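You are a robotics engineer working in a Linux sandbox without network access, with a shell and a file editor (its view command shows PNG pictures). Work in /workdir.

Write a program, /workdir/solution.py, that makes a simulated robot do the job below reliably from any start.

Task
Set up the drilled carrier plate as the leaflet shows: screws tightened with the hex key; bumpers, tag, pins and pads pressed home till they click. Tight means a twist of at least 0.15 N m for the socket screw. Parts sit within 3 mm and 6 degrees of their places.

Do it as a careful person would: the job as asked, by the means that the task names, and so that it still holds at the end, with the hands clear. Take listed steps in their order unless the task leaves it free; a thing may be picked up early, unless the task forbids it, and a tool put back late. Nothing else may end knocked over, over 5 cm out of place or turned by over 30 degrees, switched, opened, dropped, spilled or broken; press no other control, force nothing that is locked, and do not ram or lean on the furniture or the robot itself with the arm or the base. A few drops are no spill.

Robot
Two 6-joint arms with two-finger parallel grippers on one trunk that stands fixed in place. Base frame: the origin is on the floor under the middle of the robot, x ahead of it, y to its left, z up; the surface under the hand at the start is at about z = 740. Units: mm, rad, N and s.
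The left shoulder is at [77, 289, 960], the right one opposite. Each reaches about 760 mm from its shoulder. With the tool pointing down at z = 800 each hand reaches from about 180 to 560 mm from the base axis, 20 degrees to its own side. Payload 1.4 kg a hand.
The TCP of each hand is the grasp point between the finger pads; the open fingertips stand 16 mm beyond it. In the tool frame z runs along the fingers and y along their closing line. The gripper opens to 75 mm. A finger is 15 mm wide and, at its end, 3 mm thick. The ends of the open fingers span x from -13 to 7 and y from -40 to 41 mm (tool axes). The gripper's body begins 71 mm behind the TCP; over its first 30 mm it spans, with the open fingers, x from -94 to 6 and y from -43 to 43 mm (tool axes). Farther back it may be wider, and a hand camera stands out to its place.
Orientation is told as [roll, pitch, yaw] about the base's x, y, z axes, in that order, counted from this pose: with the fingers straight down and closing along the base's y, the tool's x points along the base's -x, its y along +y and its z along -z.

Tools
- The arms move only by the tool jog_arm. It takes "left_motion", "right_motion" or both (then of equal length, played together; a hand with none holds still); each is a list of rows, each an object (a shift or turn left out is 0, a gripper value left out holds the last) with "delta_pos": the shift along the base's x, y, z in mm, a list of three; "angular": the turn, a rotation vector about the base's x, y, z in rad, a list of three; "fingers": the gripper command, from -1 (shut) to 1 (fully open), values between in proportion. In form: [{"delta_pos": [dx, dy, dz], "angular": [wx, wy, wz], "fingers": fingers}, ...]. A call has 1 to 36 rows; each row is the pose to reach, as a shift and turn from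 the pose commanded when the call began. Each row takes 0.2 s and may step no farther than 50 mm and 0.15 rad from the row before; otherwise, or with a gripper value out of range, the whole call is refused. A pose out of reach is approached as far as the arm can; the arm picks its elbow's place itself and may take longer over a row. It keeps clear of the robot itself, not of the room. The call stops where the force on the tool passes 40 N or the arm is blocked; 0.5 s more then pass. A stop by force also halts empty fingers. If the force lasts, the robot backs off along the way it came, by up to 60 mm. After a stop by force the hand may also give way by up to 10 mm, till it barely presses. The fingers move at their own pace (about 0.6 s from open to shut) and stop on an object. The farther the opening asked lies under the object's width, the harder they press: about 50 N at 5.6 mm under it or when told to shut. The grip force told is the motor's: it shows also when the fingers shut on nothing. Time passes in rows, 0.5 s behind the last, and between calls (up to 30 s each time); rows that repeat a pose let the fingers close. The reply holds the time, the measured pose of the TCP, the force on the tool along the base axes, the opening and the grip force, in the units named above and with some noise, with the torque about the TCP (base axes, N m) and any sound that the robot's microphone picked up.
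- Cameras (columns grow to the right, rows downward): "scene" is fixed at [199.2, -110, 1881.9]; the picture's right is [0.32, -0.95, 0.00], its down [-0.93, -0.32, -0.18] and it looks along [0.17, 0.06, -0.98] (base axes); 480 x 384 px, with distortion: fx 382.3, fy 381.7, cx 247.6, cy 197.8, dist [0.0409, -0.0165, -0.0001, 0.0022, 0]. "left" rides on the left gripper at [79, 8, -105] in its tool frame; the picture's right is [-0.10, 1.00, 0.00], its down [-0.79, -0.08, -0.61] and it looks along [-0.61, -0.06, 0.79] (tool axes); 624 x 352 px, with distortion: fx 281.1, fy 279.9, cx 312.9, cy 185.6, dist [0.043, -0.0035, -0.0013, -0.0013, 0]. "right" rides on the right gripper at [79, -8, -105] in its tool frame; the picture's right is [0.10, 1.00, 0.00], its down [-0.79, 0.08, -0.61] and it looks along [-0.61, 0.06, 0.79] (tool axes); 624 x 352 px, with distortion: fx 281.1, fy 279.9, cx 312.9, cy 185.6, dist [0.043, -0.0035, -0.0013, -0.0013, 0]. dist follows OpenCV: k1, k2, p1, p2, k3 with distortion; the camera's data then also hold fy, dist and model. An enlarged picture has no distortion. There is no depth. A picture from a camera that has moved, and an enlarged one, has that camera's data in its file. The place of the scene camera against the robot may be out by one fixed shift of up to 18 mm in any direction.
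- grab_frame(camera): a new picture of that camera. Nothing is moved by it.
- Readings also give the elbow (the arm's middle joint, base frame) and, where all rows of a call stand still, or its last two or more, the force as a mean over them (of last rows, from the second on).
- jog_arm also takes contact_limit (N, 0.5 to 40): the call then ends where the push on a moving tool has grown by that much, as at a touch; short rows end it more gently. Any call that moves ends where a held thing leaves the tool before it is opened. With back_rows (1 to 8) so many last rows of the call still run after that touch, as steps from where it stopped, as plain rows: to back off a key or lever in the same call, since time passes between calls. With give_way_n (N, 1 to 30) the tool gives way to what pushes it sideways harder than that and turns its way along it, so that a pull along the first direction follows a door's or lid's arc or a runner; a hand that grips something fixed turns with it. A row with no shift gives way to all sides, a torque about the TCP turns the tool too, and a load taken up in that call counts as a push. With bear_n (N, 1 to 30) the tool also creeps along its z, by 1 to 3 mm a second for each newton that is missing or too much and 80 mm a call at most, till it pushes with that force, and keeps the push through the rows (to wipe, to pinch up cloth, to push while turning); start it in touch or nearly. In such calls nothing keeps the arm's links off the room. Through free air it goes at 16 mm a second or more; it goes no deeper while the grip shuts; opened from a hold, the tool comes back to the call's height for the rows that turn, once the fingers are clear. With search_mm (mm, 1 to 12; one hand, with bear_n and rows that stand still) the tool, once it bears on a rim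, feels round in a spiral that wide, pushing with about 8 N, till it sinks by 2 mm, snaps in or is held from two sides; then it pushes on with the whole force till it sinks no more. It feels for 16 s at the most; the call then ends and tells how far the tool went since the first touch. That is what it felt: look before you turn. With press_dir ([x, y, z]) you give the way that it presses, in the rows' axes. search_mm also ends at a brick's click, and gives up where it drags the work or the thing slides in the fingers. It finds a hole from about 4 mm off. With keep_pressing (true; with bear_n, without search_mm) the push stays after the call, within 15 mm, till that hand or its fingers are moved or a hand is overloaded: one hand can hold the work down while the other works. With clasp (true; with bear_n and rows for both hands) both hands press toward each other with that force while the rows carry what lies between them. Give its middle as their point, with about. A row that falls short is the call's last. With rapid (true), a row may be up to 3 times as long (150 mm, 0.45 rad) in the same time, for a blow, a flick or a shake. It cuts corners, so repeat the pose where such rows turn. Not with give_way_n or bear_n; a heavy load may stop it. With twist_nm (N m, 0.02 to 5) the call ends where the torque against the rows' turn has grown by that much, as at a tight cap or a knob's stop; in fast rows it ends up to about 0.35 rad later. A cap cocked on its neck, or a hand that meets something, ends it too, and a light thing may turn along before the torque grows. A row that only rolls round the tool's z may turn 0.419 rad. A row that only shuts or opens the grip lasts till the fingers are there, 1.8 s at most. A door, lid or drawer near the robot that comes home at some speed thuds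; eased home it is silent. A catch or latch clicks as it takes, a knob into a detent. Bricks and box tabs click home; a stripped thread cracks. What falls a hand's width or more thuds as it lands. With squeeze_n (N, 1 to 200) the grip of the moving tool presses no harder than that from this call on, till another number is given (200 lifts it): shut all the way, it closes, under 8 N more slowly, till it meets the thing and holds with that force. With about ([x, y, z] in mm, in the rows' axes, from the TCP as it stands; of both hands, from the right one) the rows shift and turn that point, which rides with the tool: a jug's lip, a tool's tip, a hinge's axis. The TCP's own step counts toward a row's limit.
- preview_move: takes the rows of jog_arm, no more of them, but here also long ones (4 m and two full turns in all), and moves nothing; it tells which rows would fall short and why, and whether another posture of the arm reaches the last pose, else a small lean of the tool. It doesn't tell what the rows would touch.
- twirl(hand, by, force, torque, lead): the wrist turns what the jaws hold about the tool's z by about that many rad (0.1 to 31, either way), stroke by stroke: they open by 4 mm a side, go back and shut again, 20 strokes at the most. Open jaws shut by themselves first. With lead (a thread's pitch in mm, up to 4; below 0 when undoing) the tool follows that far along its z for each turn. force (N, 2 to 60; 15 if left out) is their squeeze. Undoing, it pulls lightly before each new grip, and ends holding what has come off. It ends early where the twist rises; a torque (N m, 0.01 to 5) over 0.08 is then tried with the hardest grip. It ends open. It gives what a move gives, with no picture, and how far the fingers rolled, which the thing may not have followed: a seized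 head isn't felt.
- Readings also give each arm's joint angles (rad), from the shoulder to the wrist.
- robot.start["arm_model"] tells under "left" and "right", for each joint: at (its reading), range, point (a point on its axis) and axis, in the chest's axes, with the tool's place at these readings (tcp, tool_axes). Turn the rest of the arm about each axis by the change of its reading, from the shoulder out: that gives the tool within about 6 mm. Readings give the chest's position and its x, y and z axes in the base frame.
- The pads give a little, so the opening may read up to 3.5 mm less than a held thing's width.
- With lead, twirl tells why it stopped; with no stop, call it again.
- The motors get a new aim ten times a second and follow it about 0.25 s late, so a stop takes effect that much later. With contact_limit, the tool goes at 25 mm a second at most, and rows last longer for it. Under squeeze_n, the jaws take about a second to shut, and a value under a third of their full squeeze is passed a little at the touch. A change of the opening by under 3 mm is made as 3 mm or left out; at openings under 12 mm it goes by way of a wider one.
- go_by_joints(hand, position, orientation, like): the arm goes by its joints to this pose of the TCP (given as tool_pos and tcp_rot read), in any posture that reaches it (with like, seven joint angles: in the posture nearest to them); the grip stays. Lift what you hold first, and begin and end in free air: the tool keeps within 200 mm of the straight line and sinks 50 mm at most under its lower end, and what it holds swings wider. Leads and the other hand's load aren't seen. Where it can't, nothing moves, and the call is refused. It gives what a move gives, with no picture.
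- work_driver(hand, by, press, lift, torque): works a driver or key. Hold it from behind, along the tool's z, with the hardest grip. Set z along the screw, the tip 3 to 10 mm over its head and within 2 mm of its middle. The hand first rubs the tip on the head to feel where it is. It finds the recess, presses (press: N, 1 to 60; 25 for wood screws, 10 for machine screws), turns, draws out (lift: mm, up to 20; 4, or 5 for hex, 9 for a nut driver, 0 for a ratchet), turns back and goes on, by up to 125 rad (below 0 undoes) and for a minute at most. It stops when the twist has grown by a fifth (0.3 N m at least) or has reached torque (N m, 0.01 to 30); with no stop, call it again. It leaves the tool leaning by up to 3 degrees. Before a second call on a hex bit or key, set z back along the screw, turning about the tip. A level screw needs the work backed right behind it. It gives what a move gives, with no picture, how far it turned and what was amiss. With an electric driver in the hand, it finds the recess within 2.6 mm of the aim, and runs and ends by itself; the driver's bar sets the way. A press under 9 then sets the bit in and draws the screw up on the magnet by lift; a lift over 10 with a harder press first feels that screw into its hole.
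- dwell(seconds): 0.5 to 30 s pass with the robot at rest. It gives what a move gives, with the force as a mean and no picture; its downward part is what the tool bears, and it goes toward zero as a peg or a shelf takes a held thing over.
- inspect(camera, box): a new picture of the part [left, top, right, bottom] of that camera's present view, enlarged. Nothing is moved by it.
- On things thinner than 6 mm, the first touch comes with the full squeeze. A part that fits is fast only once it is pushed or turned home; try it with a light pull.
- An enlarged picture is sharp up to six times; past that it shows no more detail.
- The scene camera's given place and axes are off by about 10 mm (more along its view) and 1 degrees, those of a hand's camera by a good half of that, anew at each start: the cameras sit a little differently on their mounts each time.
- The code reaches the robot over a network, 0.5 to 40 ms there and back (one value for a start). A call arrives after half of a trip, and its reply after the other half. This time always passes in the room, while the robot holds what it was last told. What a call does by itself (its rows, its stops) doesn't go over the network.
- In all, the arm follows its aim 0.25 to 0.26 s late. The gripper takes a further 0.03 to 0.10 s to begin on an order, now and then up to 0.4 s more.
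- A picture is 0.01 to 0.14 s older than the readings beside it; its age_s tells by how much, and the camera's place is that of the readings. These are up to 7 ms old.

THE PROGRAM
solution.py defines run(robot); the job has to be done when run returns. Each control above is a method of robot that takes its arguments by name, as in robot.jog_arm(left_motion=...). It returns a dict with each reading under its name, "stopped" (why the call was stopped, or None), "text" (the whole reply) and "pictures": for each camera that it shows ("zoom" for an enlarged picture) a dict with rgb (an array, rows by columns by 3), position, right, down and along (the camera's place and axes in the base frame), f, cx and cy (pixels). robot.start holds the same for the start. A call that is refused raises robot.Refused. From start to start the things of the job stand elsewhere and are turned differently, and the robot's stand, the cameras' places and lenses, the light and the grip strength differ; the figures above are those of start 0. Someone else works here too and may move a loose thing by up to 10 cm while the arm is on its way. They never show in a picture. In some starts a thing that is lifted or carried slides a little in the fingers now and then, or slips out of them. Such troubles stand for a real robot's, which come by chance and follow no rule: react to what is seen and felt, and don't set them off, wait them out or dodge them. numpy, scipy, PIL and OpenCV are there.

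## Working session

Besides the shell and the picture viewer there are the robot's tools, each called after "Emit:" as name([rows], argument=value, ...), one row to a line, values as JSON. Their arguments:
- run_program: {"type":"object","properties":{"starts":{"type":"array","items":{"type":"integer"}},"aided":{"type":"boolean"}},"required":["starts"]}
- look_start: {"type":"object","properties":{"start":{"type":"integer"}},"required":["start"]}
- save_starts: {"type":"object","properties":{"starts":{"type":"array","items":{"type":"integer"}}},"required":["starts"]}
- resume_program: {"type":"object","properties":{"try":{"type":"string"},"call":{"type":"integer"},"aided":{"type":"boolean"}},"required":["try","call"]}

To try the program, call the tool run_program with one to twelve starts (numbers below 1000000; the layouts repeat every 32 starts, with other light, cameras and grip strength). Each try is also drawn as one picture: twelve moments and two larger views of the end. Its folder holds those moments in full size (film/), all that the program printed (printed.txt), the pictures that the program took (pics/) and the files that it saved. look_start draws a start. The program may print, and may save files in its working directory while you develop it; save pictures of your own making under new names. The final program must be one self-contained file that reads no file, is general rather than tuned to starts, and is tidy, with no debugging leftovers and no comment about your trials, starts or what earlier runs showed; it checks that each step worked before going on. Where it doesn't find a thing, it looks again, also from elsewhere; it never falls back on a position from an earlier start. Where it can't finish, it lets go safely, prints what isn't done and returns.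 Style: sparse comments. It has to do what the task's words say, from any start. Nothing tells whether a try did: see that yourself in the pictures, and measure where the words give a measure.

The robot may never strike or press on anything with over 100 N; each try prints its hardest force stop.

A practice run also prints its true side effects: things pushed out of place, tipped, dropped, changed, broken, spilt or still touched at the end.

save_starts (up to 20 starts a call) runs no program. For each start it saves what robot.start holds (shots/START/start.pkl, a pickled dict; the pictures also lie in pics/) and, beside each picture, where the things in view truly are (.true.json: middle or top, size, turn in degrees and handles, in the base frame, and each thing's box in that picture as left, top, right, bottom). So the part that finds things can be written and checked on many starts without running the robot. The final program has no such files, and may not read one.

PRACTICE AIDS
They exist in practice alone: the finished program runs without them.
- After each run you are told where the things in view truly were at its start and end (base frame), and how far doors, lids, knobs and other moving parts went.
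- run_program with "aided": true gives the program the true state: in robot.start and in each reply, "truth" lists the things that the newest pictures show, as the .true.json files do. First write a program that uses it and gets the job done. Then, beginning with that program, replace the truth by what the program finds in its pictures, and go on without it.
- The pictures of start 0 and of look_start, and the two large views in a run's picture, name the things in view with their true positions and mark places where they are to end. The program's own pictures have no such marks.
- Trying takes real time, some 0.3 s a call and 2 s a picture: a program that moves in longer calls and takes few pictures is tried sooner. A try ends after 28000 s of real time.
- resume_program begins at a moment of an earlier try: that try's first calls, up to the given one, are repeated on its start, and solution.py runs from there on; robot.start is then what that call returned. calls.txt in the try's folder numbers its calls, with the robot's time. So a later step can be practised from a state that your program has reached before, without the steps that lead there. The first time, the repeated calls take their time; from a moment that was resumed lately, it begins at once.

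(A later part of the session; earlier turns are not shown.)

```bash
cd /workdir; cat src/h_moves.py src/i_hands.py
```

```text
# ---------------------------------------------------------------- moving about and looking round

# Rings of viewpoints round an arm's base: radius, height, outward tilt and bearings.
SWEEPS = (((290, 950, -0.23, (0.5, 0.05, -0.4, -0.85)), (430, 950, 0.12, (-0.8, -0.4, 0, 0.4))),
          ((300, 935, -0.15, (0, -0.3, -0.6, -0.9)), (370, 990, 0.2, (-0.75, -0.5, -0.25))),
          ((360, 925, -0.05, (-0.3, -0.55, -0.8)), (310, 930, 0.1, (-0.7, -0.4, -0.1))))


def parked(arm):
    return arm.solve(arm.aimed(285, 1005, 0.6 * np.sign(arm.base[1]), 0.13))


def is_parked(arm):
    return abs(arm.goal - parked(arm)).max() < 0.1


def perch(arm, room, cloud, M, extra):
    """Poses that lead up from M until the hand is clear of everything, and then so many steps up and inward."""
    path = [M]
    while len(path) < 40:
        clear = room.lack(M[None], cloud, 3)[0] <= 0
        if clear and not extra:
            break
        extra -= clear
        inward = unit((arm.base - M[:3, 3]) * (1, 1, 0))
        for pull in range(8 * (clear or len(path) > 8), 60, 4):
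            up = shift(10 * EZ + pull * inward) @ M
            if arm.slack(up) > 0.08 and room.lack(up[None], cloud)[0] <= max(0, room.lack(M[None], cloud)[0]):
                break
        else:
            break
        M = up
        path.append(M)
    return path


def hand_distance(tools, cloud, other):
    """How near the cloud comes, in any of these tool poses, to the other hand and what it holds."""
    P = np.vstack([apply(inv(other.pose()) @ M, cloud[0][::3]) for M in tools])
    least = other.hand().distance(P * other.mirror).min()
    return min(least, other.held.shape.distance(apply(inv(other.grip), P)).min()) if other.held else least


def free_path(arm, room, cloud, start, end, other=None):
    """Joint angles for a way between two poses that keeps clear of the room, and of the other hand if given."""
    def clear(a, b):
        poses = np.array([arm.pose(q) for q in np.linspace(a, b, int(abs(a - b).max() / 0.05) + 3)])
        lack = room.lack(poses, cloud, 3)
        return lack.max() <= max(-8, lack[0], lack[-1]) and (not other or hand_distance(poses, cloud, other) >= apart)

    apart = other and min(25, 0.7 * hand_distance([start, end], cloud, other))
    for extra in (0,) if other else (2, 5, 9, 14):
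        up, down = ([arm.solve(M) for M in perch(arm, room, cloud, pose, extra)] for pose in (start, end))
        middle = arm.solve(arm.aimed(300, 1000, (up[-1][0] + down[-1][0]) / 2, 0.1, (up[-1][5] + down[-1][5]) / -2))
        if clear(up[-1], down[-1]):
            return up[1:] + down[::-1]
        if extra > 2 and clear(up[-1], middle) and clear(middle, down[-1]):
            return up[1:] + [middle] + down[::-1]
    rng = np.random.default_rng(0)
    for spread in np.linspace(0.1, 0.6, 80):
        middle = np.where(rng.random(6) < 0.5, up[-1], down[-1]) + spread * rng.standard_normal(6) * (0.6, 0.5, 0.5, 1, 1, 1)
        if joint_slack(middle) > 0.1 and clear(up[-1], middle) and clear(middle, down[-1]):
            return up[1:] + [middle] + down[::-1]
    raise Trouble('there is no free way for the arm')


class Worker:
    """Both arms, and what they know of the bench."""

    def __init__(self, robot):
        self.link = Link(robot)
        self.arms = [Arm(self.link, name) for name in BASES]
        self.world, self.rng = None, np.random.default_rng(0)

    def other(self, arm):
        return self.arms[arm is self.arms[0]]

    def travel(self, arm, M, width=None, alone=True):
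        other = self.other(arm)
        if alone:
            self.park(other)
        arm.local = np.eye(4) if gap(arm.pose(arm.goal), M)[0] > 120 else arm.local
        cloud = hand_cloud(arm, max(arm.width(), width or 0), True)
        path = free_path(arm, Room(self.world, arm.held, other.held), cloud, arm.pose(arm.goal), M, None if is_parked(other) else other)
        arm.follow(path, width=width, wait=4, step=35 if arm.held else 42, rest=2)

    def park(self, arm):
        if not is_parked(arm):
            self.travel(arm, arm.pose(parked(arm)), alone=False)

    def swing(self, arm, q, width=None):
        """Go straight to joint angles high over the bench; falling short of them does no harm."""
        with contextlib.suppress(Stopped):
            arm.follow([q], rest=2, step=45, width=width)

    def calibration_poses(self, arm, plate):
        options = []
        for _ in range(400):
            spot = apply(plate, (0, self.rng.uniform(-90, 90), 0))
            tilt, side, roll = self.rng.uniform((-0.3, -0.3, -1.2), (0.7, 0.3, 1.2))
            M = arm.viewing(spot, rz(heading(spot - arm.base)) @ ry(-tilt) @ rx(side) @ rz(roll) @ DOWN, self.rng.uniform(250, 330))
            if (arm.slack(M) > 0.2 and 900 < M[2, 3] < 990 and 250 < M[0, 3] < plate[0, 3] + 30
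                    and M[1, 3] * np.sign(arm.base[1]) > -130 and (M @ arm.eye)[0, 3] > 200):
                options.append(arm.rough(M))
        options = np.array(options).reshape(-1, 6)
        picks = [np.median(options, axis=0)]
        for _ in range(min(7, len(options))):
            picks.append(options[np.min([norm((options - q) * (1.5, 1, 1, 1, 1, 0.6), axis=1) for q in picks], axis=0).argmax()])
        return picks[1:]

    def sweep(self, arm):
        """Pictures from all over the arm's side, till the plate and the arm's own fingers are found; returns them and the plate's pose."""
        views, sure = [], arm.find_fingers()
        for rings in SWEEPS:
            for radius, z, tilt, bearings in rings:
                for bearing in bearings:
                    self.swing(arm, arm.solve(arm.aimed(radius, z, bearing * np.sign(arm.base[1]), tilt)))
                    sure = sure or arm.find_fingers()
                    views.append(arm.look())
            for view in views:
                arm.place(view)
            arm.wood, found = find_wood(views), find_plate(views)
            if found and sure:
                return views, level(found.pose, PLATE_TOP)
        self.swing(arm, parked(arm))
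        raise Trouble(f'the {arm.name} camera does not find the plate or its own fingers')

    def survey(self):
        """Look over the bench, calibrate on the plate, and find the things."""
        views = []
        for arm in self.arms:
            self.swing(arm, parked(arm), 75)
        for arm in self.arms:
            own, plate = self.sweep(arm)
            poses = self.calibration_poses(arm, plate)
            while poses:
                self.swing(arm, poses.pop(int(np.argmin([abs(q - arm.goal).max() for q in poses]))))
                own.append(arm.look())
            self.swing(arm, parked(arm))
            arm.match_readings(own)
            views += own
        self.world = World(learn_arms(self.arms, views), views)
        self.stock_take(views)

    def look_at(self, spot, earlier=(), enlarged=False):
        """Pictures of the spot from well above the things, from a side that the earlier views lack."""
        room, options = Room(self.world), []
        sides = [unit(view.pose[:3, 3] - spot) for view in earlier if norm(view.pose[:3, 3] - spot) < 330]
        for arm in self.arms:
            if arm.held is None:
                draws = self.rng.uniform((-0.6, -0.4, -1.6, 200, -0.4), (0.5, 0.4, 1.6, 380, 0.1), (300, 5))
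                tools = np.array([arm.viewing(spot, rz(heading(spot - arm.base)) @ ry(-tilt) @ rx(side) @ rz(roll) @ DOWN, far, (0, up, 1))
                                  for tilt, side, roll, far, up in draws])
                good = (arm.slack(tools) > 0.2) & (tools[:, 2, 3] > 880) & (tools[:, 1, 3] * np.sign(arm.base[1]) > -130)
                good[good] = room.lack(tools[good], hand_cloud(arm, 75), 3) < -15
                for M, far in zip(tools[good], draws[good, 3]):
                    side = unit((M @ arm.eye)[:3, 3] - spot)
                    cost = far / 150 - 2 * side[2] - 1.5 * min([0.6] + [angle(side, old) for old in sides]) + 0.25 * abs(arm.rough(M) - arm.goal).max()
                    options.append((cost, arm, M))
        if not options:
            return []
        _, arm, M = min(options, key=lambda option: option[0])
        self.travel(arm, M, 75)
        return [arm.look()] + [arm.look(spot + box(-50, 50, -50, 50, -10, 30)) for _ in range(enlarged)]

    def look_round(self, views, count):
        """More pictures, of the stretches of the bench that the views show least."""
        world, grid = self.world, self.world.grid(25)[1:, 1:].reshape(-1, 3) + 15 * EZ
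        grid = grid[(grid[:, 0] > 190) & (np.min([norm((grid - base)[:, :2], axis=1) for base in BASES.values()], axis=0) < 760)]
        for thing in world.all(LEAFLET):
            at = apply(inv(thing.pose), grid)
            grid = grid[(at[:, 0] < -100) | (abs(at[:, 1]) > 230)]
        seen = sum((world.coverage(view, grid) for view in views), np.zeros(len(grid)))
        near = np.exp(-(norm(grid[:, None] - grid, axis=2) / 90) ** 2)
        for _ in range(count):
            i = np.argmax(near @ np.exp(-seen))
            new = self.look_at(grid[i], views)
            seen += 0.3 * near[i] + sum(world.coverage(view, grid) for view in new)
            views += new

    def stock_take(self, views):
        """Find every thing, looking again where one is missing or unsure."""
        world = self.world
        self.look_round(views, 5)
        for attempt in range(3):
            world.find_missing(views)
            unsure = [thing for thing in world.things if not thing.sure]
            if attempt == 2 or not unsure and not world.missing():
                break
            for thing in sorted(unsure, key=lambda thing: thing.middle()[1])[:8]:
                views += self.look_at(thing.middle(), views, True)
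                world.things.remove(thing)
            self.look_round(views, 5 if len(world.missing()) > len(unsure) else 0)
        for arm in self.arms:
            self.park(arm)
        return views


# ---------------------------------------------------------------- picking up, passing on and setting down

SQUEEZE = {BUMPER: 25, PAD: 25}


class Gone(Trouble):
    """A thing is not where it was thought to be."""

    def __init__(self, thing):
        super().__init__(f'the {thing.kind.name} is not where it was')
        self.thing = thing


def widened(points, margin):
    return np.vstack([points + margin * e for e in (EX, -EX, EY, -EY)])


def around(thing, pose, margin):
    return widened(apply(pose, thing.kind.corners), margin)


def colour_fill(world, view, kind, pose):
    """From -1 to 1: how much of the thing's outline shows its colour."""
    middles, normals = kind.painted.skin
    facing = np.maximum(normals @ unit(apply(inv(pose), view.pose[:3, 3]) - kind.shape.middle), 0)
    votes = Evidence(world, [view], kind.colour, []).read(0, apply(pose, middles))
    return facing @ votes / (facing @ (votes != 0) + 0.1 * facing.sum())


class Handler(Worker):
    def opening(self, arm, room, tool, width):
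        """The widest useful opening for which there is room."""
        for spare in (20, 14):
            if room.lack(tool[None], hand_cloud(arm, min(75, width + spare)), 1)[0] <= 0:
                return min(75, width + spare)
        return min(75, width + 9)

    def examine(self, arm, thing, doubt):
        """Measure a resting thing from close by; the arm's own height error is learnt with it."""
        view, spot = arm.look(around(thing, thing.pose, 6 + 2 * doubt)), thing.kind.painted.middle
        old, upright = apply(thing.pose, spot), abs(thing.pose[2, 2]) > 0.98
        leaning = upright and thing.kind is KEY
        turns = [0.04 if leaning else 0.006, 0.006, 1e-3 if thing.kind.round and abs(thing.pose[2, 2]) > 0.999 else 0.03 * doubt]
        found = fit(thing.shape, thing.pose, [(view, view.pose)], [doubt, doubt, 0.5 * doubt, *turns],
                    frame(rz(heading(thing.pose[:3, 0])), old), self.world.blockers(thing), colour=thing.kind.colour)
        fill, middle = colour_fill(self.world, view, thing.kind, found.pose), apply(found.pose, spot)
        note('view', view, 'examine', thing.kind.name, found.pose)
        note('examine', thing.kind.name, found.score, fill, found.count, middle - old, np.degrees(found.pose[:2, 2]))
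        if found.score < 0.3 and fill < 0.6 or fill < -0.1:
            raise Gone(thing)
        turn = rotvec(found.pose @ inv(thing.pose)) * (leaning, leaning, 1)
        thing.pose = frame(rot(turn), (*middle[:2], old[2])) @ shift(-old) @ thing.pose
        arm.local, thing.sure = shift(0, 0, old[2] - middle[2]) @ arm.local, True

    def grip(self, arm, thing, leg, tool, opening):
        """Shut the fingers on the thing; the tool pose is the one that was aimed at."""
        arm.fingers(0, SQUEEZE.get(thing.kind, 200))
        miss = untwist(inv(arm.pose()) @ tool)
        note('closed', arm.width(), leg.width, self.link.reply[arm.name + '_finger_force'], miss * (1, 1, 1, 57, 57, 57))
        least, most = (4, leg.width + 6) if leg.rough else (leg.width - (7 if thing.kind in SQUEEZE else 4), leg.width + 2.5)
        if not least < arm.width() < most:
            arm.fingers(opening)
            return False
        arm.held, arm.span = thing, arm.width() + 2 if leg.rough else leg.width
        arm.grip = twist(miss * (1, 0, 1, 0, 1, 0)) @ (inv(leg.grasp) if leg.rough else inv(tool) @ thing.pose)
        return True

    def let_go(self, arm, spare=8):
        arm.held = None
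        arm.fingers(min(75, arm.span + spare))

    def take_hold(self, thing, leg):
        """Come down on a resting thing, looking on the way, and grip it; returns the pose just above."""
        arm, grasp = leg.arm, inv(thing.pose) @ leg.take
        opening = self.opening(arm, Room(self.world, thing), leg.take, leg.width)
        way = perch(arm, Room(self.world), hand_cloud(arm, opening), leg.take, 0)
        above = shift(way[min(2, len(way) - 1)][:3, 3] - leg.take[:3, 3])
        self.travel(arm, way[-1], opening)
        if len(way) > 9:
            arm.follow([arm.solve(M) for M in way[:6:-1]], step=20, rest=2)
        self.examine(arm, thing, 3.0)
        arm.line(above @ thing.pose @ grasp, step=12)
        for aside in (0, 0, 1.5, -1.5):
            self.examine(arm, thing, 1.2)
            arm.settle(above @ thing.pose @ grasp @ shift(0, aside, 0), 0.4 * (opening - leg.width), (0, 0, 10), 4)
            arm.line(thing.pose @ grasp @ shift(0, aside, 0), step=10)
            if (arm.pose() - thing.pose @ grasp)[2, 3] < 5:
                arm.settle(thing.pose @ grasp, 0.8, (0, 0, 10), 4)
                note('miss', untwist(inv(thing.pose @ grasp) @ arm.pose()) * (1, 1, 1, 57, 57, 57))
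                if leg.width < 14 and thing.kind is SCREW and abs(thing.pose[2, 2]) < 0.5:
                    arm.line(shift(0, 0, -3 if leg.width < 9 else -1.5) @ thing.pose @ grasp, step=4, learn=0)
                if self.grip(arm, thing, leg, thing.pose @ grasp, opening):
                    return above @ thing.pose @ grasp
            note('held up', (arm.pose() - thing.pose @ grasp)[2, 3])
            arm.line(above @ thing.pose @ grasp, step=10)
        raise Gone(thing)

    def pick(self, thing, leg):
        leg.arm.line(self.take_hold(thing, leg), step=10)
        self.check_grip(leg.arm)

    def fit_held(self, arm, views, doubt, others=()):
        """Measure how the thing sits in the fingers; it may have slid or swung in them, and rubber is squashed."""
        thing, view, pivot = arm.held, views[-1], views[-1].tool @ shift(0, 0, 8)
        narrow = min(1, (arm.width() + 1.1) / arm.span) if thing.kind is BUMPER else 1
        middle = shift(apply(arm.grip, thing.shape.middle))
        squash = inv(arm.grip) @ middle @ np.diag([narrow ** -0.2, narrow, 1, 1]) @ inv(middle) @ arm.grip

        def fit_from(pose, doubt):
            sigma = np.array([1, 0.4, 1, 0.008, 0.003 if thing.kind is KEY else 0.04, 0.008]) * np.minimum(doubt, (9, 1.5, 9, 1.5, 9, 1.5))
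            return fit(thing.kind.painted, pose, [(v, view.pose) for v in views], sigma, pivot,
                       lambda view: [(view.hand, view.tool, 0.8), *others], colour=thing.kind.colour)

        start = view.tool @ arm.grip @ squash
        found = fit_from(start, doubt)
        for doubtful, convincing, starts in ((0.58, 0.38, [shift(0, 0, -drop) @ start for drop in (0, 6, 12, 18)]),
                                             (0.35, 0.5, [pivot @ frame(ry(a)) @ inv(pivot) @ start for a in np.linspace(-0.9, 0.9, 10)])):
            if found.score < doubtful:
                slid = fit_from(max((fit_from(pose, 3) for pose in starts), key=lambda f: f.score).pose, 1)
                note('slid', found.score, found.count, slid.score, slid.count)
                found = slid if slid.score > max(found.score + 0.05, convincing) and slid.count > 0.6 * found.count else found
        grip = inv(view.tool) @ found.pose @ np.linalg.inv(squash)
        note('held', thing.kind.name, found.score, found.count, untwist(shift(0, 0, -8) @ grip @ inv(arm.grip) @ shift(0, 0, 8)) * (1, 1, 1, 57, 57, 57))
        note('view', view, 'held', thing.kind.name, found.pose)
        if found.score > 0.33:
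            arm.grip = twist(untwist(grip))
        return found.score > 0.33

    def find_tip(self, arm, view, doubt, least):
        """Measure how far the key's tip has swung about the handle."""
        pose = view.tool @ arm.grip
        handle = pose @ shift(KEY.painted.middle)

        def merit(found):
            uv = view.project(apply(inv(view.pose) @ found.pose, np.outer(np.arange(1, 11), EZ)))
            black = COLOURS['black'].take(tones(view.sample(uv[:, None]), view.arm.wood)).mean()
            return found.score * min(1, found.count / 25) - 0.3 * black - 0.02 * gap(found.pose, pose)[0] / doubt

        found = max((fit(KEY_TIP, handle @ frame(ry(0.04 * step)) @ inv(handle) @ pose, [(view, view.pose)],
                         [0.01, 0.01, 0.01, 0.012, 0.025, 0.01], handle, colour='bright') for step in range(-int(doubt ** 2), int(doubt ** 2) + 1)), key=merit)
        note('tip', found.score, found.count, merit(found), apply(inv(pose), found.pose[:3, 3]))
        note('view', view, 'tip', 'hex key', found.pose)
        if merit(found) > least:
            arm.grip = inv(view.tool) @ found.pose

    def check_grip(self, arm):
        if arm.has_lost():
            raise Trouble(f'the {arm.held.kind.name} slipped out')
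        if not self.fit_held(arm, [arm.look(around(arm.held, arm.pose() @ arm.grip, 8))], 1.5):
            self.fit_held(arm, [arm.look(around(arm.held, shift(0, 0, -10) @ arm.pose() @ arm.grip, 25))], 2.5)

    def hand_over(self, thing, leg):
        giver, taker, opening = leg.before.arm, leg.arm, leg.width + 12
        self.travel(giver, leg.leave)
        self.check_grip(giver)
        thing.pose = giver.pose() @ giver.grip
        spin = inv(thing.pose) @ leg.take @ inv(leg.grasp)
        grasp = frame(rz(np.arctan2(spin[1, 0] - spin[0, 1], spin[0, 0] + spin[1, 1]) * thing.kind.round)) @ leg.grasp
        self.travel(taker, thing.pose @ grasp @ shift(0, 0, -45), opening, alone=False)
        for doubt, back in ((3.0, 18), (1.2, 0)):
            thing.pose = giver.pose() @ giver.grip
            view = taker.look(around(thing, thing.pose, 6 + 2 * doubt))
            found = fit(thing.shape, thing.pose, [(view, view.pose)], [doubt] * 3 + [0.01 * doubt] * 3, shift(thing.middle()),
                        lambda view: [(view.hand, view.tool, 1), (giver.hand(), giver.pose(), 1.5)], colour=thing.kind.colour)
            note('view', view, 'offered', thing.kind.name, found.pose)
            note('offered', found.score, found.count, apply(found.pose, thing.shape.middle) - thing.middle(), 'apart', hand_distance([taker.pose()], hand_cloud(taker, opening), giver))
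            if found.score > 0.3:
                taker.local = thing.pose @ inv(found.pose) @ taker.local
            taker.line(thing.pose @ grasp @ shift(0, 0, -back), step=10)
        thing.pose = giver.pose() @ giver.grip
        taker.settle(thing.pose @ grasp, 0.8, (0, 0, 10), 4)
        note('miss', untwist(inv(thing.pose @ grasp) @ taker.pose()) * (1, 1, 1, 57, 57, 57))
        note('view', taker.look(), 'meeting', thing.kind.name, thing.pose)
        gripped = self.grip(taker, thing, leg, thing.pose @ grasp, opening)
        if gripped:
            self.let_go(giver, 10)
        free = giver if gripped else taker
        free.line(free.pose(free.goal) @ shift(0, 0, -45), step=12)
        self.park(free)
        if not gripped:
            raise Trouble(f'the other hand missed the {thing.kind.name}')
        self.check_grip(taker)

    def aim(self, arm, pose, tool, rise=0.0):
        """The tool pose, turned like the given one, that holds the part so far above the pose."""
        if arm.held.kind.round:
            spin = inv(pose) @ tool @ arm.grip
            pose = pose @ frame(rz(np.arctan2(spin[1, 0] - spin[0, 1], spin[0, 0] + spin[1, 1])))
        return shift(0, 0, rise) @ pose @ inv(arm.grip)

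    def rise(self, arm, height=22):
        start = arm.pose(arm.goal)
        arm.line(perch(arm, Room(self.world, arm.held), hand_cloud(arm, arm.width(), True), start, 3)[:1 + round(height / 10)][-1], step=10)

    def drag(self, thing, arm, tool, move):
        """Slide the thing along with the shut fingertips."""
        start = thing.middle()
        self.travel(arm, shift(0, 0, 20) @ tool, 30)
        self.examine(arm, thing, 3.0)
        tool = shift(thing.middle() - start) @ tool
        arm.fingers(0)
        arm.line(shift(0, 0, 5) @ tool, step=8)
        arm.settle(shift(0, 0, 5) @ tool, 1.0, (0, 0, 16), 4)
        press = 4 if apply(tool, 16 * EZ)[2] > apply(thing.pose, thing.kind.corners)[:, 2].max() else 1
        arm.line(tool, step=5, learn=0, press=press)
        note('drag', thing.kind.name, arm.name, move, np.degrees(angle(tool[:3, 2], -EZ)), (arm.pose() - tool)[:3, 3])
        arm.line(shift(move) @ tool, step=6, learn=0, press=press)
        note('dragged', (arm.pose() - tool)[:3, 3])
        thing.pose = shift((arm.pose() - tool)[:3, 3] * (1, 1, 0)) @ thing.pose
        arm.line(shift(0, 0, 25) @ arm.pose(), step=10, learn=0)

    def set_down(self, arm, pose, tool):
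        thing = arm.held
        self.travel(arm, self.aim(arm, pose, tool, 20))
        self.check_grip(arm)
        pose = self.aim(arm, pose, tool) @ arm.grip
        arm.line(self.aim(arm, pose, tool, -3), step=5, learn=0)
        miss = untwist(inv(shift(pose[:3, 3])) @ arm.pose() @ arm.grip @ inv(frame(pose[:3, :3])))
        thing.pose = frame(rz(miss[5]) @ pose[:3, :3], pose[:3, 3] + miss[:3] * (1, 1, 0))
        self.let_go(arm)
        self.rise(arm)
```

```bash
cd /workdir; cat src/f_world.py src/j_fit.py
```

```text
# ---------------------------------------------------------------- finding the things

class Thing:
    def __init__(self, kind, pose, fill=1.0, edges=1.0):
        self.kind, self.pose, self.shape = kind, pose, kind.shape
        self.home, self.fill, self.edges = False, fill, edges
        self.sure = edges > 0.38 and fill > 0.3 and 2 * edges + fill > 1.42

    def middle(self):
        return apply(self.pose, self.shape.middle)


def placed(kind, x):
    """Rotations and origins for rows of x: the middle's place, the yaw and the tilt."""
    R = Rotation.from_euler('ZY', x[:, 3:]).as_matrix()
    return R, x[:, :3] - R @ kind.shape.middle


def pose_of(kind, x):
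    R, origin = placed(kind, x[None])
    return frame(R[0], origin[0])


class Guess:
    def __init__(self, kind, chosen, gain, area, x):
        self.kind, self.chosen, self.gain, self.area, self.x, self.pose = kind, chosen, gain, area, x, pose_of(kind, x)


class Evidence:
    """For one colour, how much each pixel of the views speaks for (+) or against (-) a thing of that colour."""

    def __init__(self, world, views, colour, known):
        self.views, self.maps, self.lenses = views, [], []
        taken = np.max([COLOURS[name] for name in (colour, 'black', 'green', 'orange', 'brass', 'red')], axis=0)
        table = np.int8(100 * (COLOURS[colour] + taken - 1)) | 1
        for view in views:
            votes = table.take(view.tones)
            if colour == 'steel':
                votes[(votes > 0) & (cv2.morphologyEx(np.uint8(votes > -50), cv2.MORPH_OPEN, np.ones((5, 5), np.uint8)) == 0)] = -1
            votes[world.blind(view, colour, known)] = 0
            self.maps.append(np.pad(votes, 1))
            K = np.array([[view.f[0], 0, view.c[0] + 1.5], [0, view.f[1], view.c[1] + 1.5], [0, 0, 1]])
            self.lenses.append(np.float32(K @ inv(view.pose)[:3]))

    def read(self, i, P):
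        lens, votes = self.lenses[i], self.maps[i]
        u, v, depth = lens[:, :3] @ np.float32(P).reshape(-1, 3).T + lens[:, 3:]
        depth = np.maximum(depth, 1)
        u, v = np.int32((u / depth).clip(0, votes.shape[1] - 1)), np.int32((v / depth).clip(0, votes.shape[0] - 1))
        return votes.take(v * votes.shape[1] + u).reshape(P.shape[:-1]) * np.float32(0.01)

    def mean(self, P):
        votes = np.array([self.read(i, P) for i in range(len(self.views))])
        return votes.sum(0) / ((votes != 0).sum(0) + 0.5)

    def rate(self, kind, x, chosen):
        """The area of outline that speaks for each guess, and the area that can be judged at all."""
        R, origin = placed(kind, x)
        middles, normals = kind.painted.skin
        P = np.float32(middles @ R.transpose(0, 2, 1) + origin[:, None])
        gain, area = np.zeros((2, len(x)))
        for i in chosen:
            ray = self.views[i].pose[:3, 3] - x[:, :3]
            facing = np.maximum((unit(ray)[:, None] @ R)[:, 0] @ normals.T, 0) * np.minimum(1, 350 / norm(ray, axis=1))[:, None] ** 2
            votes = self.read(i, P)
            gain, area = gain + (facing * votes).sum(1), area + (facing * (votes != 0)).sum(1)
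        return gain, area

    def near(self, point, most=9):
        around = point + box(-12, 12, -12, 12, 0, 20)
        worth = [np.mean(self.read(i, around) != 0) / norm(view.pose[:3, 3] - point) for i, view in enumerate(self.views)]
        return [i for i in np.argsort(worth)[::-1][:most] if worth[i] > 0]

    def search(self, kind, x, spread, chosen, rounds=6, count=50):
        rng, spread = np.random.default_rng(0), np.array(spread, float)
        for _ in range(rounds):
            tries = x + spread * rng.standard_normal((count, 5))
            tries[0] = x
            gain, area = self.rate(kind, tries, chosen)
            order = np.argsort(-gain)
            x = tries[order[0]]
            off = tries[order[:7]] - x
            off[:, 3] = wrap(off[:, 3])
            spread = np.minimum(spread, 0.7 * np.sqrt(np.mean(off ** 2, axis=0)) + 0.25 * spread)
        return gain[order[0]], area[order[0]], x

    def explain(self, thing):
        for view, votes in zip(self.views, self.maps):
            votes[np.pad(view.outline(thing.shape, thing.pose, 2), 1) & (votes > 0)] = 0


class World:
    """What is known to stand on the bench."""

    def __init__(self, plate, views):
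        self.plate, self.things, self.ghosts, self.bench = plate, [], [], None
        grid = np.mgrid[100:1100:10, -900:900:10, TABLE:TABLE + 1].transpose(1, 2, 3, 0)[:, :, 0]
        wood = np.uint8(Evidence(self, views, 'wood', []).mean(grid) > 0.2)
        _, labels, stats, _ = cv2.connectedComponentsWithStats(cv2.morphologyEx(wood, cv2.MORPH_OPEN, np.ones((3, 3), np.uint8)))
        top = apply(inv(plate), grid[np.isin(labels, 1 + np.flatnonzero(stats[1:, 4] > 300))])
        low, high = np.percentile(top, (0.2, 99.8), axis=0)
        self.bench = Thing(Kind('bench', 'wood', 1, Shape().add_solid(box(low[0] - 5, high[0] + 5, low[1] - 5, high[1] + 5, -1, 0))),
                           level(plate, TABLE))
        for kind in (LEAFLET, TRAY, RACK, BLOCK):
            self.things += self.find_fixture(views, kind)

    def grid(self, step):
        low, high = self.bench.kind.corners.min(0), self.bench.kind.corners.max(0)
        return apply(self.bench.pose, np.mgrid[low[0]:high[0]:step, low[1]:high[1]:step, 0:1].transpose(1, 2, 3, 0)[:, :, 0])

    def all(self, *kinds):
        return [thing for thing in self.things if thing.kind in kinds]

    def floor(self, P):
        z = np.full(P.shape[:-1], TABLE)
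        for shape, pose, top in [(PLATE, self.plate, PLATE_TOP)] + [(thing.shape, thing.pose, TABLE + thing.kind.height - (thing.kind is TRAY))
                                                                    for thing in self.all(TRAY, RACK, BLOCK)]:
            z[(abs(apply(inv(pose), P)[..., :2]) < shape.hulls[0].max(0)[:2]).all(-1)] = top
        return z

    def inside(self, P):
        """How far the points lie inside the bench's edge."""
        P, corners = apply(inv(self.bench.pose), P)[..., :2], self.bench.kind.corners[:, :2]
        return np.minimum(P - corners.min(0), corners.max(0) - P).min(-1)

    def over_hole(self, kind, point):
        holes = [apply(thing.pose, (x, y, 0)) for thing in self.all(RACK) for x, y, _ in RACK_HOLES]
        return any(norm((hole - point)[:2]) < 18 for hole in (holes if kind is not KEY else [thing.middle() for thing in self.all(BLOCK)]))

    def blind(self, view, colour, known):
        """The pixels that say nothing about a loose thing of this colour."""
        mask = view.outline(view.hand, view.tool, 1.5)
        if self.bench and colour != 'red':
            mask |= ~view.outline(self.bench.shape, self.bench.pose)
        if colour in ('steel', 'pale', 'wood'):
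            mask |= view.outline(PLATE, self.plate, 4)
        for thing in known:
            if thing.kind in (LEAFLET, KEY) or thing.kind.colour == colour or {thing.kind.colour, colour} == {'black', 'steel'}:
                mask |= view.outline(thing.shape, thing.pose, 6 if thing.kind is LEAFLET else 2.5)
        return mask

    def blockers(self, *without):
        """A function that lists what may hide an edge in a view."""
        solid = [(PLATE, self.plate, -0.3)] + [(thing.shape, thing.pose, -0.3 if thing.kind in (TRAY, RACK, BLOCK) else 0.5)
                                               for thing in self.things if thing not in without]
        return lambda view: own_hand(view) + solid

    def refine(self, kind, pose, views, doubt, free=False):
        """Fit a resting thing's edges to the views; the doubt is that of its place on the floor."""
        middle = apply(pose, kind.shape.middle)
        turn = 1e-3 if kind.round and abs(pose[2, 2]) > 0.999 else 0.1
        sigma = [doubt] * 3 + [0.15] * 3 if free else [doubt, doubt, 0.05, 1e-3, 1e-3, turn]
        return fit(kind.shape, pose, [(view, view.pose) for view in views], sigma, shift(middle), self.blockers(), colour=kind.colour)

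    def find_fixture(self, views, kind):
        evidence, spots = Evidence(self, views, kind.colour, self.things), self.grid(22).reshape(-1, 3)
        z = TABLE + kind.height / 2
        spots = spots[np.argsort(-evidence.mean(spots * (1, 1, 0) + (0, 0, min(z, TABLE + 30))))[:len(spots) // 5]]
        x = np.c_[spots[:, :2], np.tile((z, heading(self.plate[:3, 0]), 0), (len(spots), 1))]
        x = x[np.argmax(evidence.rate(kind, x, range(0, len(views), 2))[0])]
        gain, area, x = evidence.search(kind, x, (15, 15, 0, 0.25, 0), range(len(views)), 8)
        if gain < 0.35 * area or area < 2000:
            return []
        chosen = [views[i] for i in evidence.near(x[:3] * (1, 1, 0) + (-70 * (kind is LEAFLET), 0, TABLE), 8)]
        rough = max((self.refine(kind, pose_of(kind, x) @ shift(back, 0, 0), chosen, 12 if back else 5)
                     for back in ((20, 40, 60) if kind is LEAFLET else (0,))), key=lambda found: found.score)
        return [Thing(kind, self.refine(kind, rough.pose, chosen, 2).pose)]

    def guesses(self, evidence, kind, seed):
        """The ways in which such a thing may rest near the seed, by the colours."""
        chosen, options = evidence.near(seed), []
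        floors = np.unique(self.floor(seed + box(-9, 9, -9, 9, 0, 0)))
        for tilt in kind.rests:
            lift = -((kind.corners - kind.shape.middle) @ ry(tilt)[2]).min()
            for z in floors if tilt or not kind.stub or not self.over_hole(kind, seed) else [floors.max() - kind.stub]:
                turn = 0 if kind.round and np.sin(tilt) < 0.01 else 2
                reach = 6 + 0.3 * kind.height * np.sin(tilt)
                found = evidence.search(kind, np.r_[seed[:2], z + lift, 0, tilt], (reach, reach, 0, turn, 0), chosen, 4, 30 + 50 * turn)
                for flip in np.arange(0, 6, np.pi / (2 if kind is GUIDE else 1))[:4 if turn else 1] if found[0] > 0.05 * found[1] else ():
                    options.append(Guess(kind, chosen, *evidence.search(kind, found[2] + (0, 0, 0, flip, 0), (3, 3, 0, 0.1 * turn, 0), chosen, 4, 30)))
        best = max(options, key=lambda guess: guess.gain, default=None)
        if best and kind.stub > 12 and kind is not KEY and best.gain < 0.7 * best.area:
            options.append(Guess(kind, chosen, *evidence.search(kind, np.r_[best.x[:4], 0.9], (8, 8, 6, 2, 0.5), chosen, 9, 150)))
        return options

    def judge(self, evidence, guesses):
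        """The guess whose edges and colours fit best."""
        top = max([guess.gain for guess in guesses], default=0)
        rivals = sorted((guess for guess in guesses if guess.gain > max(0.62 * top, 0.2 * guess.area)), key=lambda guess: -guess.gain)[:6]
        for guess in rivals:
            usual = guess.x[4] in guess.kind.rests
            found = self.refine(guess.kind, guess.pose, [evidence.views[i] for i in guess.chosen[:4]], 2.5, not usual)
            sunk = 0 if usual else TABLE - apply(found.pose, guess.kind.corners)[:, 2].min()
            guess.pose, guess.edges = shift(0, 0, max(sunk, 0)) @ found.pose, found.score
            guess.worth = (0.1 + found.score) * np.sqrt(guess.gain) * (1 if guess.x[4] == guess.kind.rests[0] else 0.93 if usual else 0.85)
        return max(rivals, key=lambda guess: guess.worth, default=None)

    def detect(self, views, kinds):
        """Add the things of these kinds, all of one colour, that the views show for sure; returns the doubtful finds."""
        evidence, grid, doubtful = Evidence(self, views, kinds[0].colour, self.things), self.grid(4), []
        grid[..., 2] = self.floor(grid)
        heights = (8, 57) if KEY in kinds else (5, 16)
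        heat = cv2.GaussianBlur(np.max([evidence.mean(grid + (0, 0, z)) for z in heights], axis=0).astype(np.float32), (0, 0), 0.7)
        for _ in range(6 * sum(kind.count for kind in kinds) + 4):
            peak, wanted = np.unravel_index(np.argmax(heat), heat.shape), [kind for kind in kinds if kind in self.missing()]
            if heat[peak] < -0.3 or not wanted:
                break
            heat[norm(grid[..., :2] - grid[peak][:2], axis=2) < 22] = -1
            if evidence.mean(grid[peak] + np.outer(heights, EZ)).max() > -0.2:
                best = self.judge(evidence, [guess for kind in wanted for guess in self.guesses(evidence, kind, grid[peak])])
                if best and best.area > 0.1 * min(len(views), 3) * norm(best.kind.painted.skin[1], axis=1).sum():
                    thing = Thing(best.kind, best.pose, best.gain / best.area, best.edges)
                    if thing.sure and not self.clashes(thing):
                        self.things.append(thing)
                        evidence.explain(thing)
                    else:
                        doubtful.append(thing)
        return doubtful

    def in_rack(self, views, kind):
        """Finds of such a thing standing or leaning in the holes of the rack."""
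        evidence, found, radius = Evidence(self, views, kind.colour, self.things), [], kind.corners[kind.corners[:, 2] < 5, 0].max()
        for rack, (x, y, bore) in itertools.product(self.all(RACK), RACK_HOLES):
            pose, lean = rack.pose @ shift(x, y, RACK.height - kind.stub), 0.08 * (bore - radius) if kind is SCREW else 0.04
            chosen = evidence.near(apply(pose, kind.shape.middle), 4)
            if bore > radius and chosen:
                for doubt in (1, 0.3):
                    best = fit(kind.shape, pose, [(views[i], views[i].pose) for i in chosen], doubt * np.array([1.5, 1.5, 0.5, lean, lean, 1e-3]),
                               shift(apply(pose, 7 * EZ)), self.blockers(), colour=kind.colour)
                    pose = best.pose
                axis = pose[:3, 2]
                gain, area = evidence.rate(kind, np.r_[apply(pose, kind.shape.middle), heading(axis), angle(axis, EZ)][None], chosen)
                found.append(Thing(kind, pose, max(gain[0] / (area[0] + 1), 0.35 * (kind.colour == 'steel')), best.score * (best.count > 40)))
        return found

    def clashes(self, thing):
        points = apply(thing.pose, thing.kind.cloud)
        return any(np.mean(other.shape.distance(apply(inv(other.pose), points)) < -1.5) > 0.15 * thing.sure or norm(other.middle() - thing.middle()) < 10
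                   for other in self.all(*PARTS) if norm(other.middle() - thing.middle()) < 90)

    def coverage(self, view, P):
        uv = view.project(apply(inv(view.pose), P))
        shown = view.inside(uv, 8)
        shown[shown] = ~view.outline(view.hand, view.tool, 3)[tuple(np.int32(uv[shown]).T[::-1])]
        for thing in self.all(LEAFLET, BLOCK):
            shown &= ~thing.shape.hides(apply(inv(thing.pose), view.pose[:3, 3]), apply(inv(thing.pose), P), 5)
        return shown * np.minimum(1.5, (330 / norm(P - view.pose[:3, 3], axis=1)) ** 2)

    def missing(self):
        return [kind for kind in (KEY, *PARTS) for _ in range(kind.count - len(self.all(kind)))]

    def find_missing(self, views):
        doubtful = []
        for colour in ('red', 'orange', 'green', 'brass', 'black', 'steel'):
            kinds = [kind for kind in dict.fromkeys(self.missing()) if kind.colour == colour]
            doubtful += self.detect(views, kinds) if kinds else []
        for kind in dict.fromkeys(self.missing()):
            doubtful += self.in_rack(views, kind) if kind.stub and kind is not KEY else []
        note('doubtful', [(t.kind.name, t.middle().round(), round(t.fill, 2), round(t.edges, 2)) for t in doubtful if t.edges > 0.2])
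        for thing in sorted(doubtful, key=lambda thing: -3 * thing.edges - thing.fill):
            haunted = not thing.sure and any(ghost.kind is thing.kind and norm(ghost.middle() - thing.middle()) < 15 for ghost in self.ghosts)
            if thing.kind in self.missing() and thing.fill > 0.1 and 3 * thing.edges + thing.fill > 1.1 and not haunted and not self.clashes(thing):
                self.things.append(thing)


# ---------------------------------------------------------------- fitting the parts

CLICKING = (BUMPER, TAG, THIN_PIN, THICK_PIN, PAD)


class Astray(Trouble):
    """The plate or the key block is not where it was thought to be."""


class Balked(Trouble):
    """A part does not go in as it is held."""


class Fitter(Handler):
    def align(self, arm, seat, views, doubt, hidden=()):
        """Correct the arm's pose by what the views show around this seat."""
        spot, others = apply(seat.pose, (0, 0, seat.entry)), self.world.blockers(arm.held, *seat.below())
        found = fit(seat.landmarks, seat.root, [(view, view.pose) for view in views], [doubt] * 3 + [0.004 * doubt] * 3, shift(spot),
                    lambda view: [b for b in others(view) if b[1] is not seat.root] + [(shape, view.tool @ M, 0.8) for shape, M in hidden])
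        note('plate', found.score, found.count, untwist(shift(-spot) @ found.pose @ inv(seat.root) @ shift(spot)) * (1, 1, 1, 57, 57, 57))
        if found.score > 0.35:
            arm.local = seat.root @ inv(found.pose) @ arm.local
            for view in views:
                arm.place(view)
        return found.score > 0.35

    def sight(self, arm, seat, doubt):
        """Measure the held part, and the things around its seat, from where the hand is."""
        thing, spot = arm.held, apply(seat.pose, (0, 0, seat.entry))
        if arm.has_lost():
            raise Trouble(f'the {thing.kind.name} slipped out')
        foot = apply(arm.pose() @ arm.grip, thing.kind.cloud[thing.kind.cloud[:, 2] < 42])
        views = [arm.look(), arm.look(np.vstack([widened(foot, 6), spot + box(-16, 16, -16, 16, -6, 0)]))]
        self.fit_held(arm, views if thing.kind.height > 42 else views[1:], 0.5 * doubt, self.world.blockers(thing)(views[0])[1:])
        if thing.kind is KEY:
            self.find_tip(arm, views[1], min(doubt, 2), 0.25 if seat.under else 0.1)
        good = self.align(arm, seat, views, doubt, [(thing.shape, arm.grip)])
        note('view', views[0], 'wide', 'plate', self.world.plate)
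        return good

    def offset(self, arm, seat):
        return apply(inv(seat.pose) @ arm.pose(), arm.grip[:3, 3])

    def push(self, arm, seat, tool, force):
        """Press the held part down with this force; returns its height over the seat."""
        try:
            arm.bear(self.aim(arm, seat.pose, tool, max(self.offset(arm, seat)[2], 0)), -force * EZ, arm.grip[:3, 3])
        except Stopped as stop:
            if not re.search('blocked|fell short', str(stop)):
                raise
        note('push', force, self.offset(arm, seat), np.degrees((inv(seat.pose) @ arm.pose() @ arm.grip)[:2, 2]), 'F', np.array(self.link.reply[arm.name + '_wrist_force']), arm.width())
        return self.offset(arm, seat)[2]

    def get_bearings(self, arm, seat):
        if not (self.sight(arm, seat, 2.0) or self.sight(arm, seat, 5.0)):
            raise Astray(f'{seat.name} is not seen')

    def touch_down(self, arm, seat, tool, nudge):
        """Lower the held part, by sight, onto the mouth of its seat."""
        arm.line(shift(nudge) @ self.aim(arm, seat.pose, tool, seat.entry + 3.5), step=8)
        self.sight(arm, seat, 1.0)
        note('hover', self.offset(arm, seat), nudge)
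        hover = shift(nudge) @ self.aim(arm, seat.pose, tool, seat.entry + 3.5)
        arm.settle(hover, 0.8, arm.grip[:3, 3], 3)
        note('settled', self.offset(arm, seat))
        arm.line(shift(0, 0, -6) @ hover, step=3, learn=0)
        note('touch', self.offset(arm, seat))

    def sinks(self, arm, seat, tool):
        """Push the part into the mouth; it gets a firm push only once it is seen to be on its way."""
        for force in (2, 4, 7, 11, 16):
            if force == 11:
                self.sight(arm, seat, 1.0)
                x, y, z = self.offset(arm, seat)
                note('seen', x, y, z)
                if z > seat.entry - (0.4 if np.hypot(x, y) < 0.6 else 1.5):
                    return False
            if self.push(arm, seat, tool, force) < seat.started or 'snap' in self.link.heard:
                return norm(self.offset(arm, seat)[:2]) < 7
        return False

    def enter(self, arm, seat, tool):
        """Bring the held part over its seat and get it well started there, feeling round the place if need be."""
        room, nudges, again = Room(self.world, arm.held), [(0, 0)], False
        self.travel(arm, self.aim(arm, seat.pose, tool, seat.entry + 14))
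        self.get_bearings(arm, seat)
        self.link.heard, ray = '', frame(rz(heading(-tool[:3, 0])))
        for attempt in range(8):
            deepest, nudge = self.aim(arm, seat.pose, tool, seat.entry - 4), apply(ray, (*nudges[0], 0))
            if arm.slack(deepest) < 0.03 or room.lack(deepest[None], hand_cloud(arm, arm.span))[0] > 1:
                raise Trouble(f'the {seat.kind.name} has turned in the fingers')
            self.touch_down(arm, seat, tool, nudge)
            if self.sinks(arm, seat, tool):
                return
            miss = seat.pose[:3, :3] @ self.offset(arm, seat) - nudge
            if not attempt:
                ahead = 2 * np.sign(seat.entry - miss[2])
                nudges += [(ahead, 0), (-ahead, 0), (0, 1.8), (0, -1.8), (2 * ahead, 0), (-2 * ahead, 0), (0, 0)]
            again = norm(miss[:2]) > 1.3 and not again
            nudges = nudges if again else nudges[1:]
            self.push(arm, seat, tool, 0)
            arm.line(self.aim(arm, seat.pose, tool, seat.entry + 9), step=8)
        raise Balked(f'the {seat.kind.name} does not go in at {seat.name}')

    def press(self, arm, seat, tool):
        """Push the started part home, till it clicks if it is of that sort, and leave it there."""
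        seat.thing, height = arm.held, 99
        with contextlib.suppress(Stopped):
            for force in (8, 12, 16, 20, 24, 30) if seat.kind in CLICKING else (3, 6, 12):
                if 'snap' in self.link.heard or height < (-7 if seat.kind in CLICKING else 1):
                    break
                height = self.push(arm, seat, tool, force)
        height = self.offset(arm, seat)[2]
        note('pressed', force, self.link.heard, self.offset(arm, seat))
        seat.clicked |= 'snap' in self.link.heard
        seat.thing.pose, seat.thing.home = seat.pose @ shift(0, 0, height * (height > 1.5 and not seat.clicked)), True
        with contextlib.suppress(Stopped):
            self.push(arm, seat, tool, 0)
        self.let_go(arm)
        self.rise(arm)

    def seen_height(self, arm, seat):
        """Look how far the part stands above its seat."""
        thing = seat.thing
        views = [arm.look(), arm.look(around(thing, thing.pose, 12))]
        self.align(arm, seat, views, 1.0)
        found = max((fit(thing.shape, pose, [(views[1], views[1].pose)], [0.4, 0.4, 2.5, 0.02, 0.02, 1e-3], shift(thing.middle()),
                         self.world.blockers(thing), colour=thing.kind.colour)
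                     for pose in (seat.pose, seat.pose @ shift(0, 0, 0.7 * seat.entry))), key=lambda found: found.score)
        fill, height = colour_fill(self.world, views[1], thing.kind, found.pose), apply(inv(seat.pose), found.pose[:3, 3])[2]
        note('view', views[1], 'seated', thing.kind.name, found.pose)
        note('seated', found.score, found.count, fill, untwist(inv(seat.pose) @ found.pose) * (1, 1, 1, 57, 57, 57))
        if (found.score < 0.3 or fill < -0.1) and not seat.clicked:
            seat.thing = None
            raise Gone(thing)
        return height if found.score >= 0.3 else 0

    def confirm(self, seat, arm=None):
        """Check that the part is home; if it is not, take it by a better hold and press again."""
        thing = seat.thing
        for attempt in range(4):
            if arm:
                height = self.seen_height(arm, seat)
                thing.pose = seat.pose @ shift(0, 0, height * (height > 1))
                if height < 2 if seat.clicked else height < 1.2 and (seat.kind not in CLICKING or attempt > 2):
                    thing.pose, seat.done = seat.pose, True
                    return
            legs = pickups(self.arms, Room(self.world, thing), thing.kind, shift(0, 0, -2.5) @ seat.pose)
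            if not legs or attempt == 3:
                break
            leg = min(legs, key=lambda leg: leg.cost + 8 * angle(leg.take[:3, 2], -EZ) ** 2 - 0.3 * attempt * leg.take[2, 3])
            arm, leg.take = leg.arm, thing.pose @ inv(seat.pose) @ shift(0, 0, 2.5) @ leg.take
            note('again', arm.name, np.degrees(angle(leg.take[:3, 2], -EZ)))
            self.take_hold(thing, leg)
            self.link.heard = ''
            self.press(arm, seat, leg.take)
        raise Trouble(f'the {seat.kind.name} at {seat.name} is not home')
```

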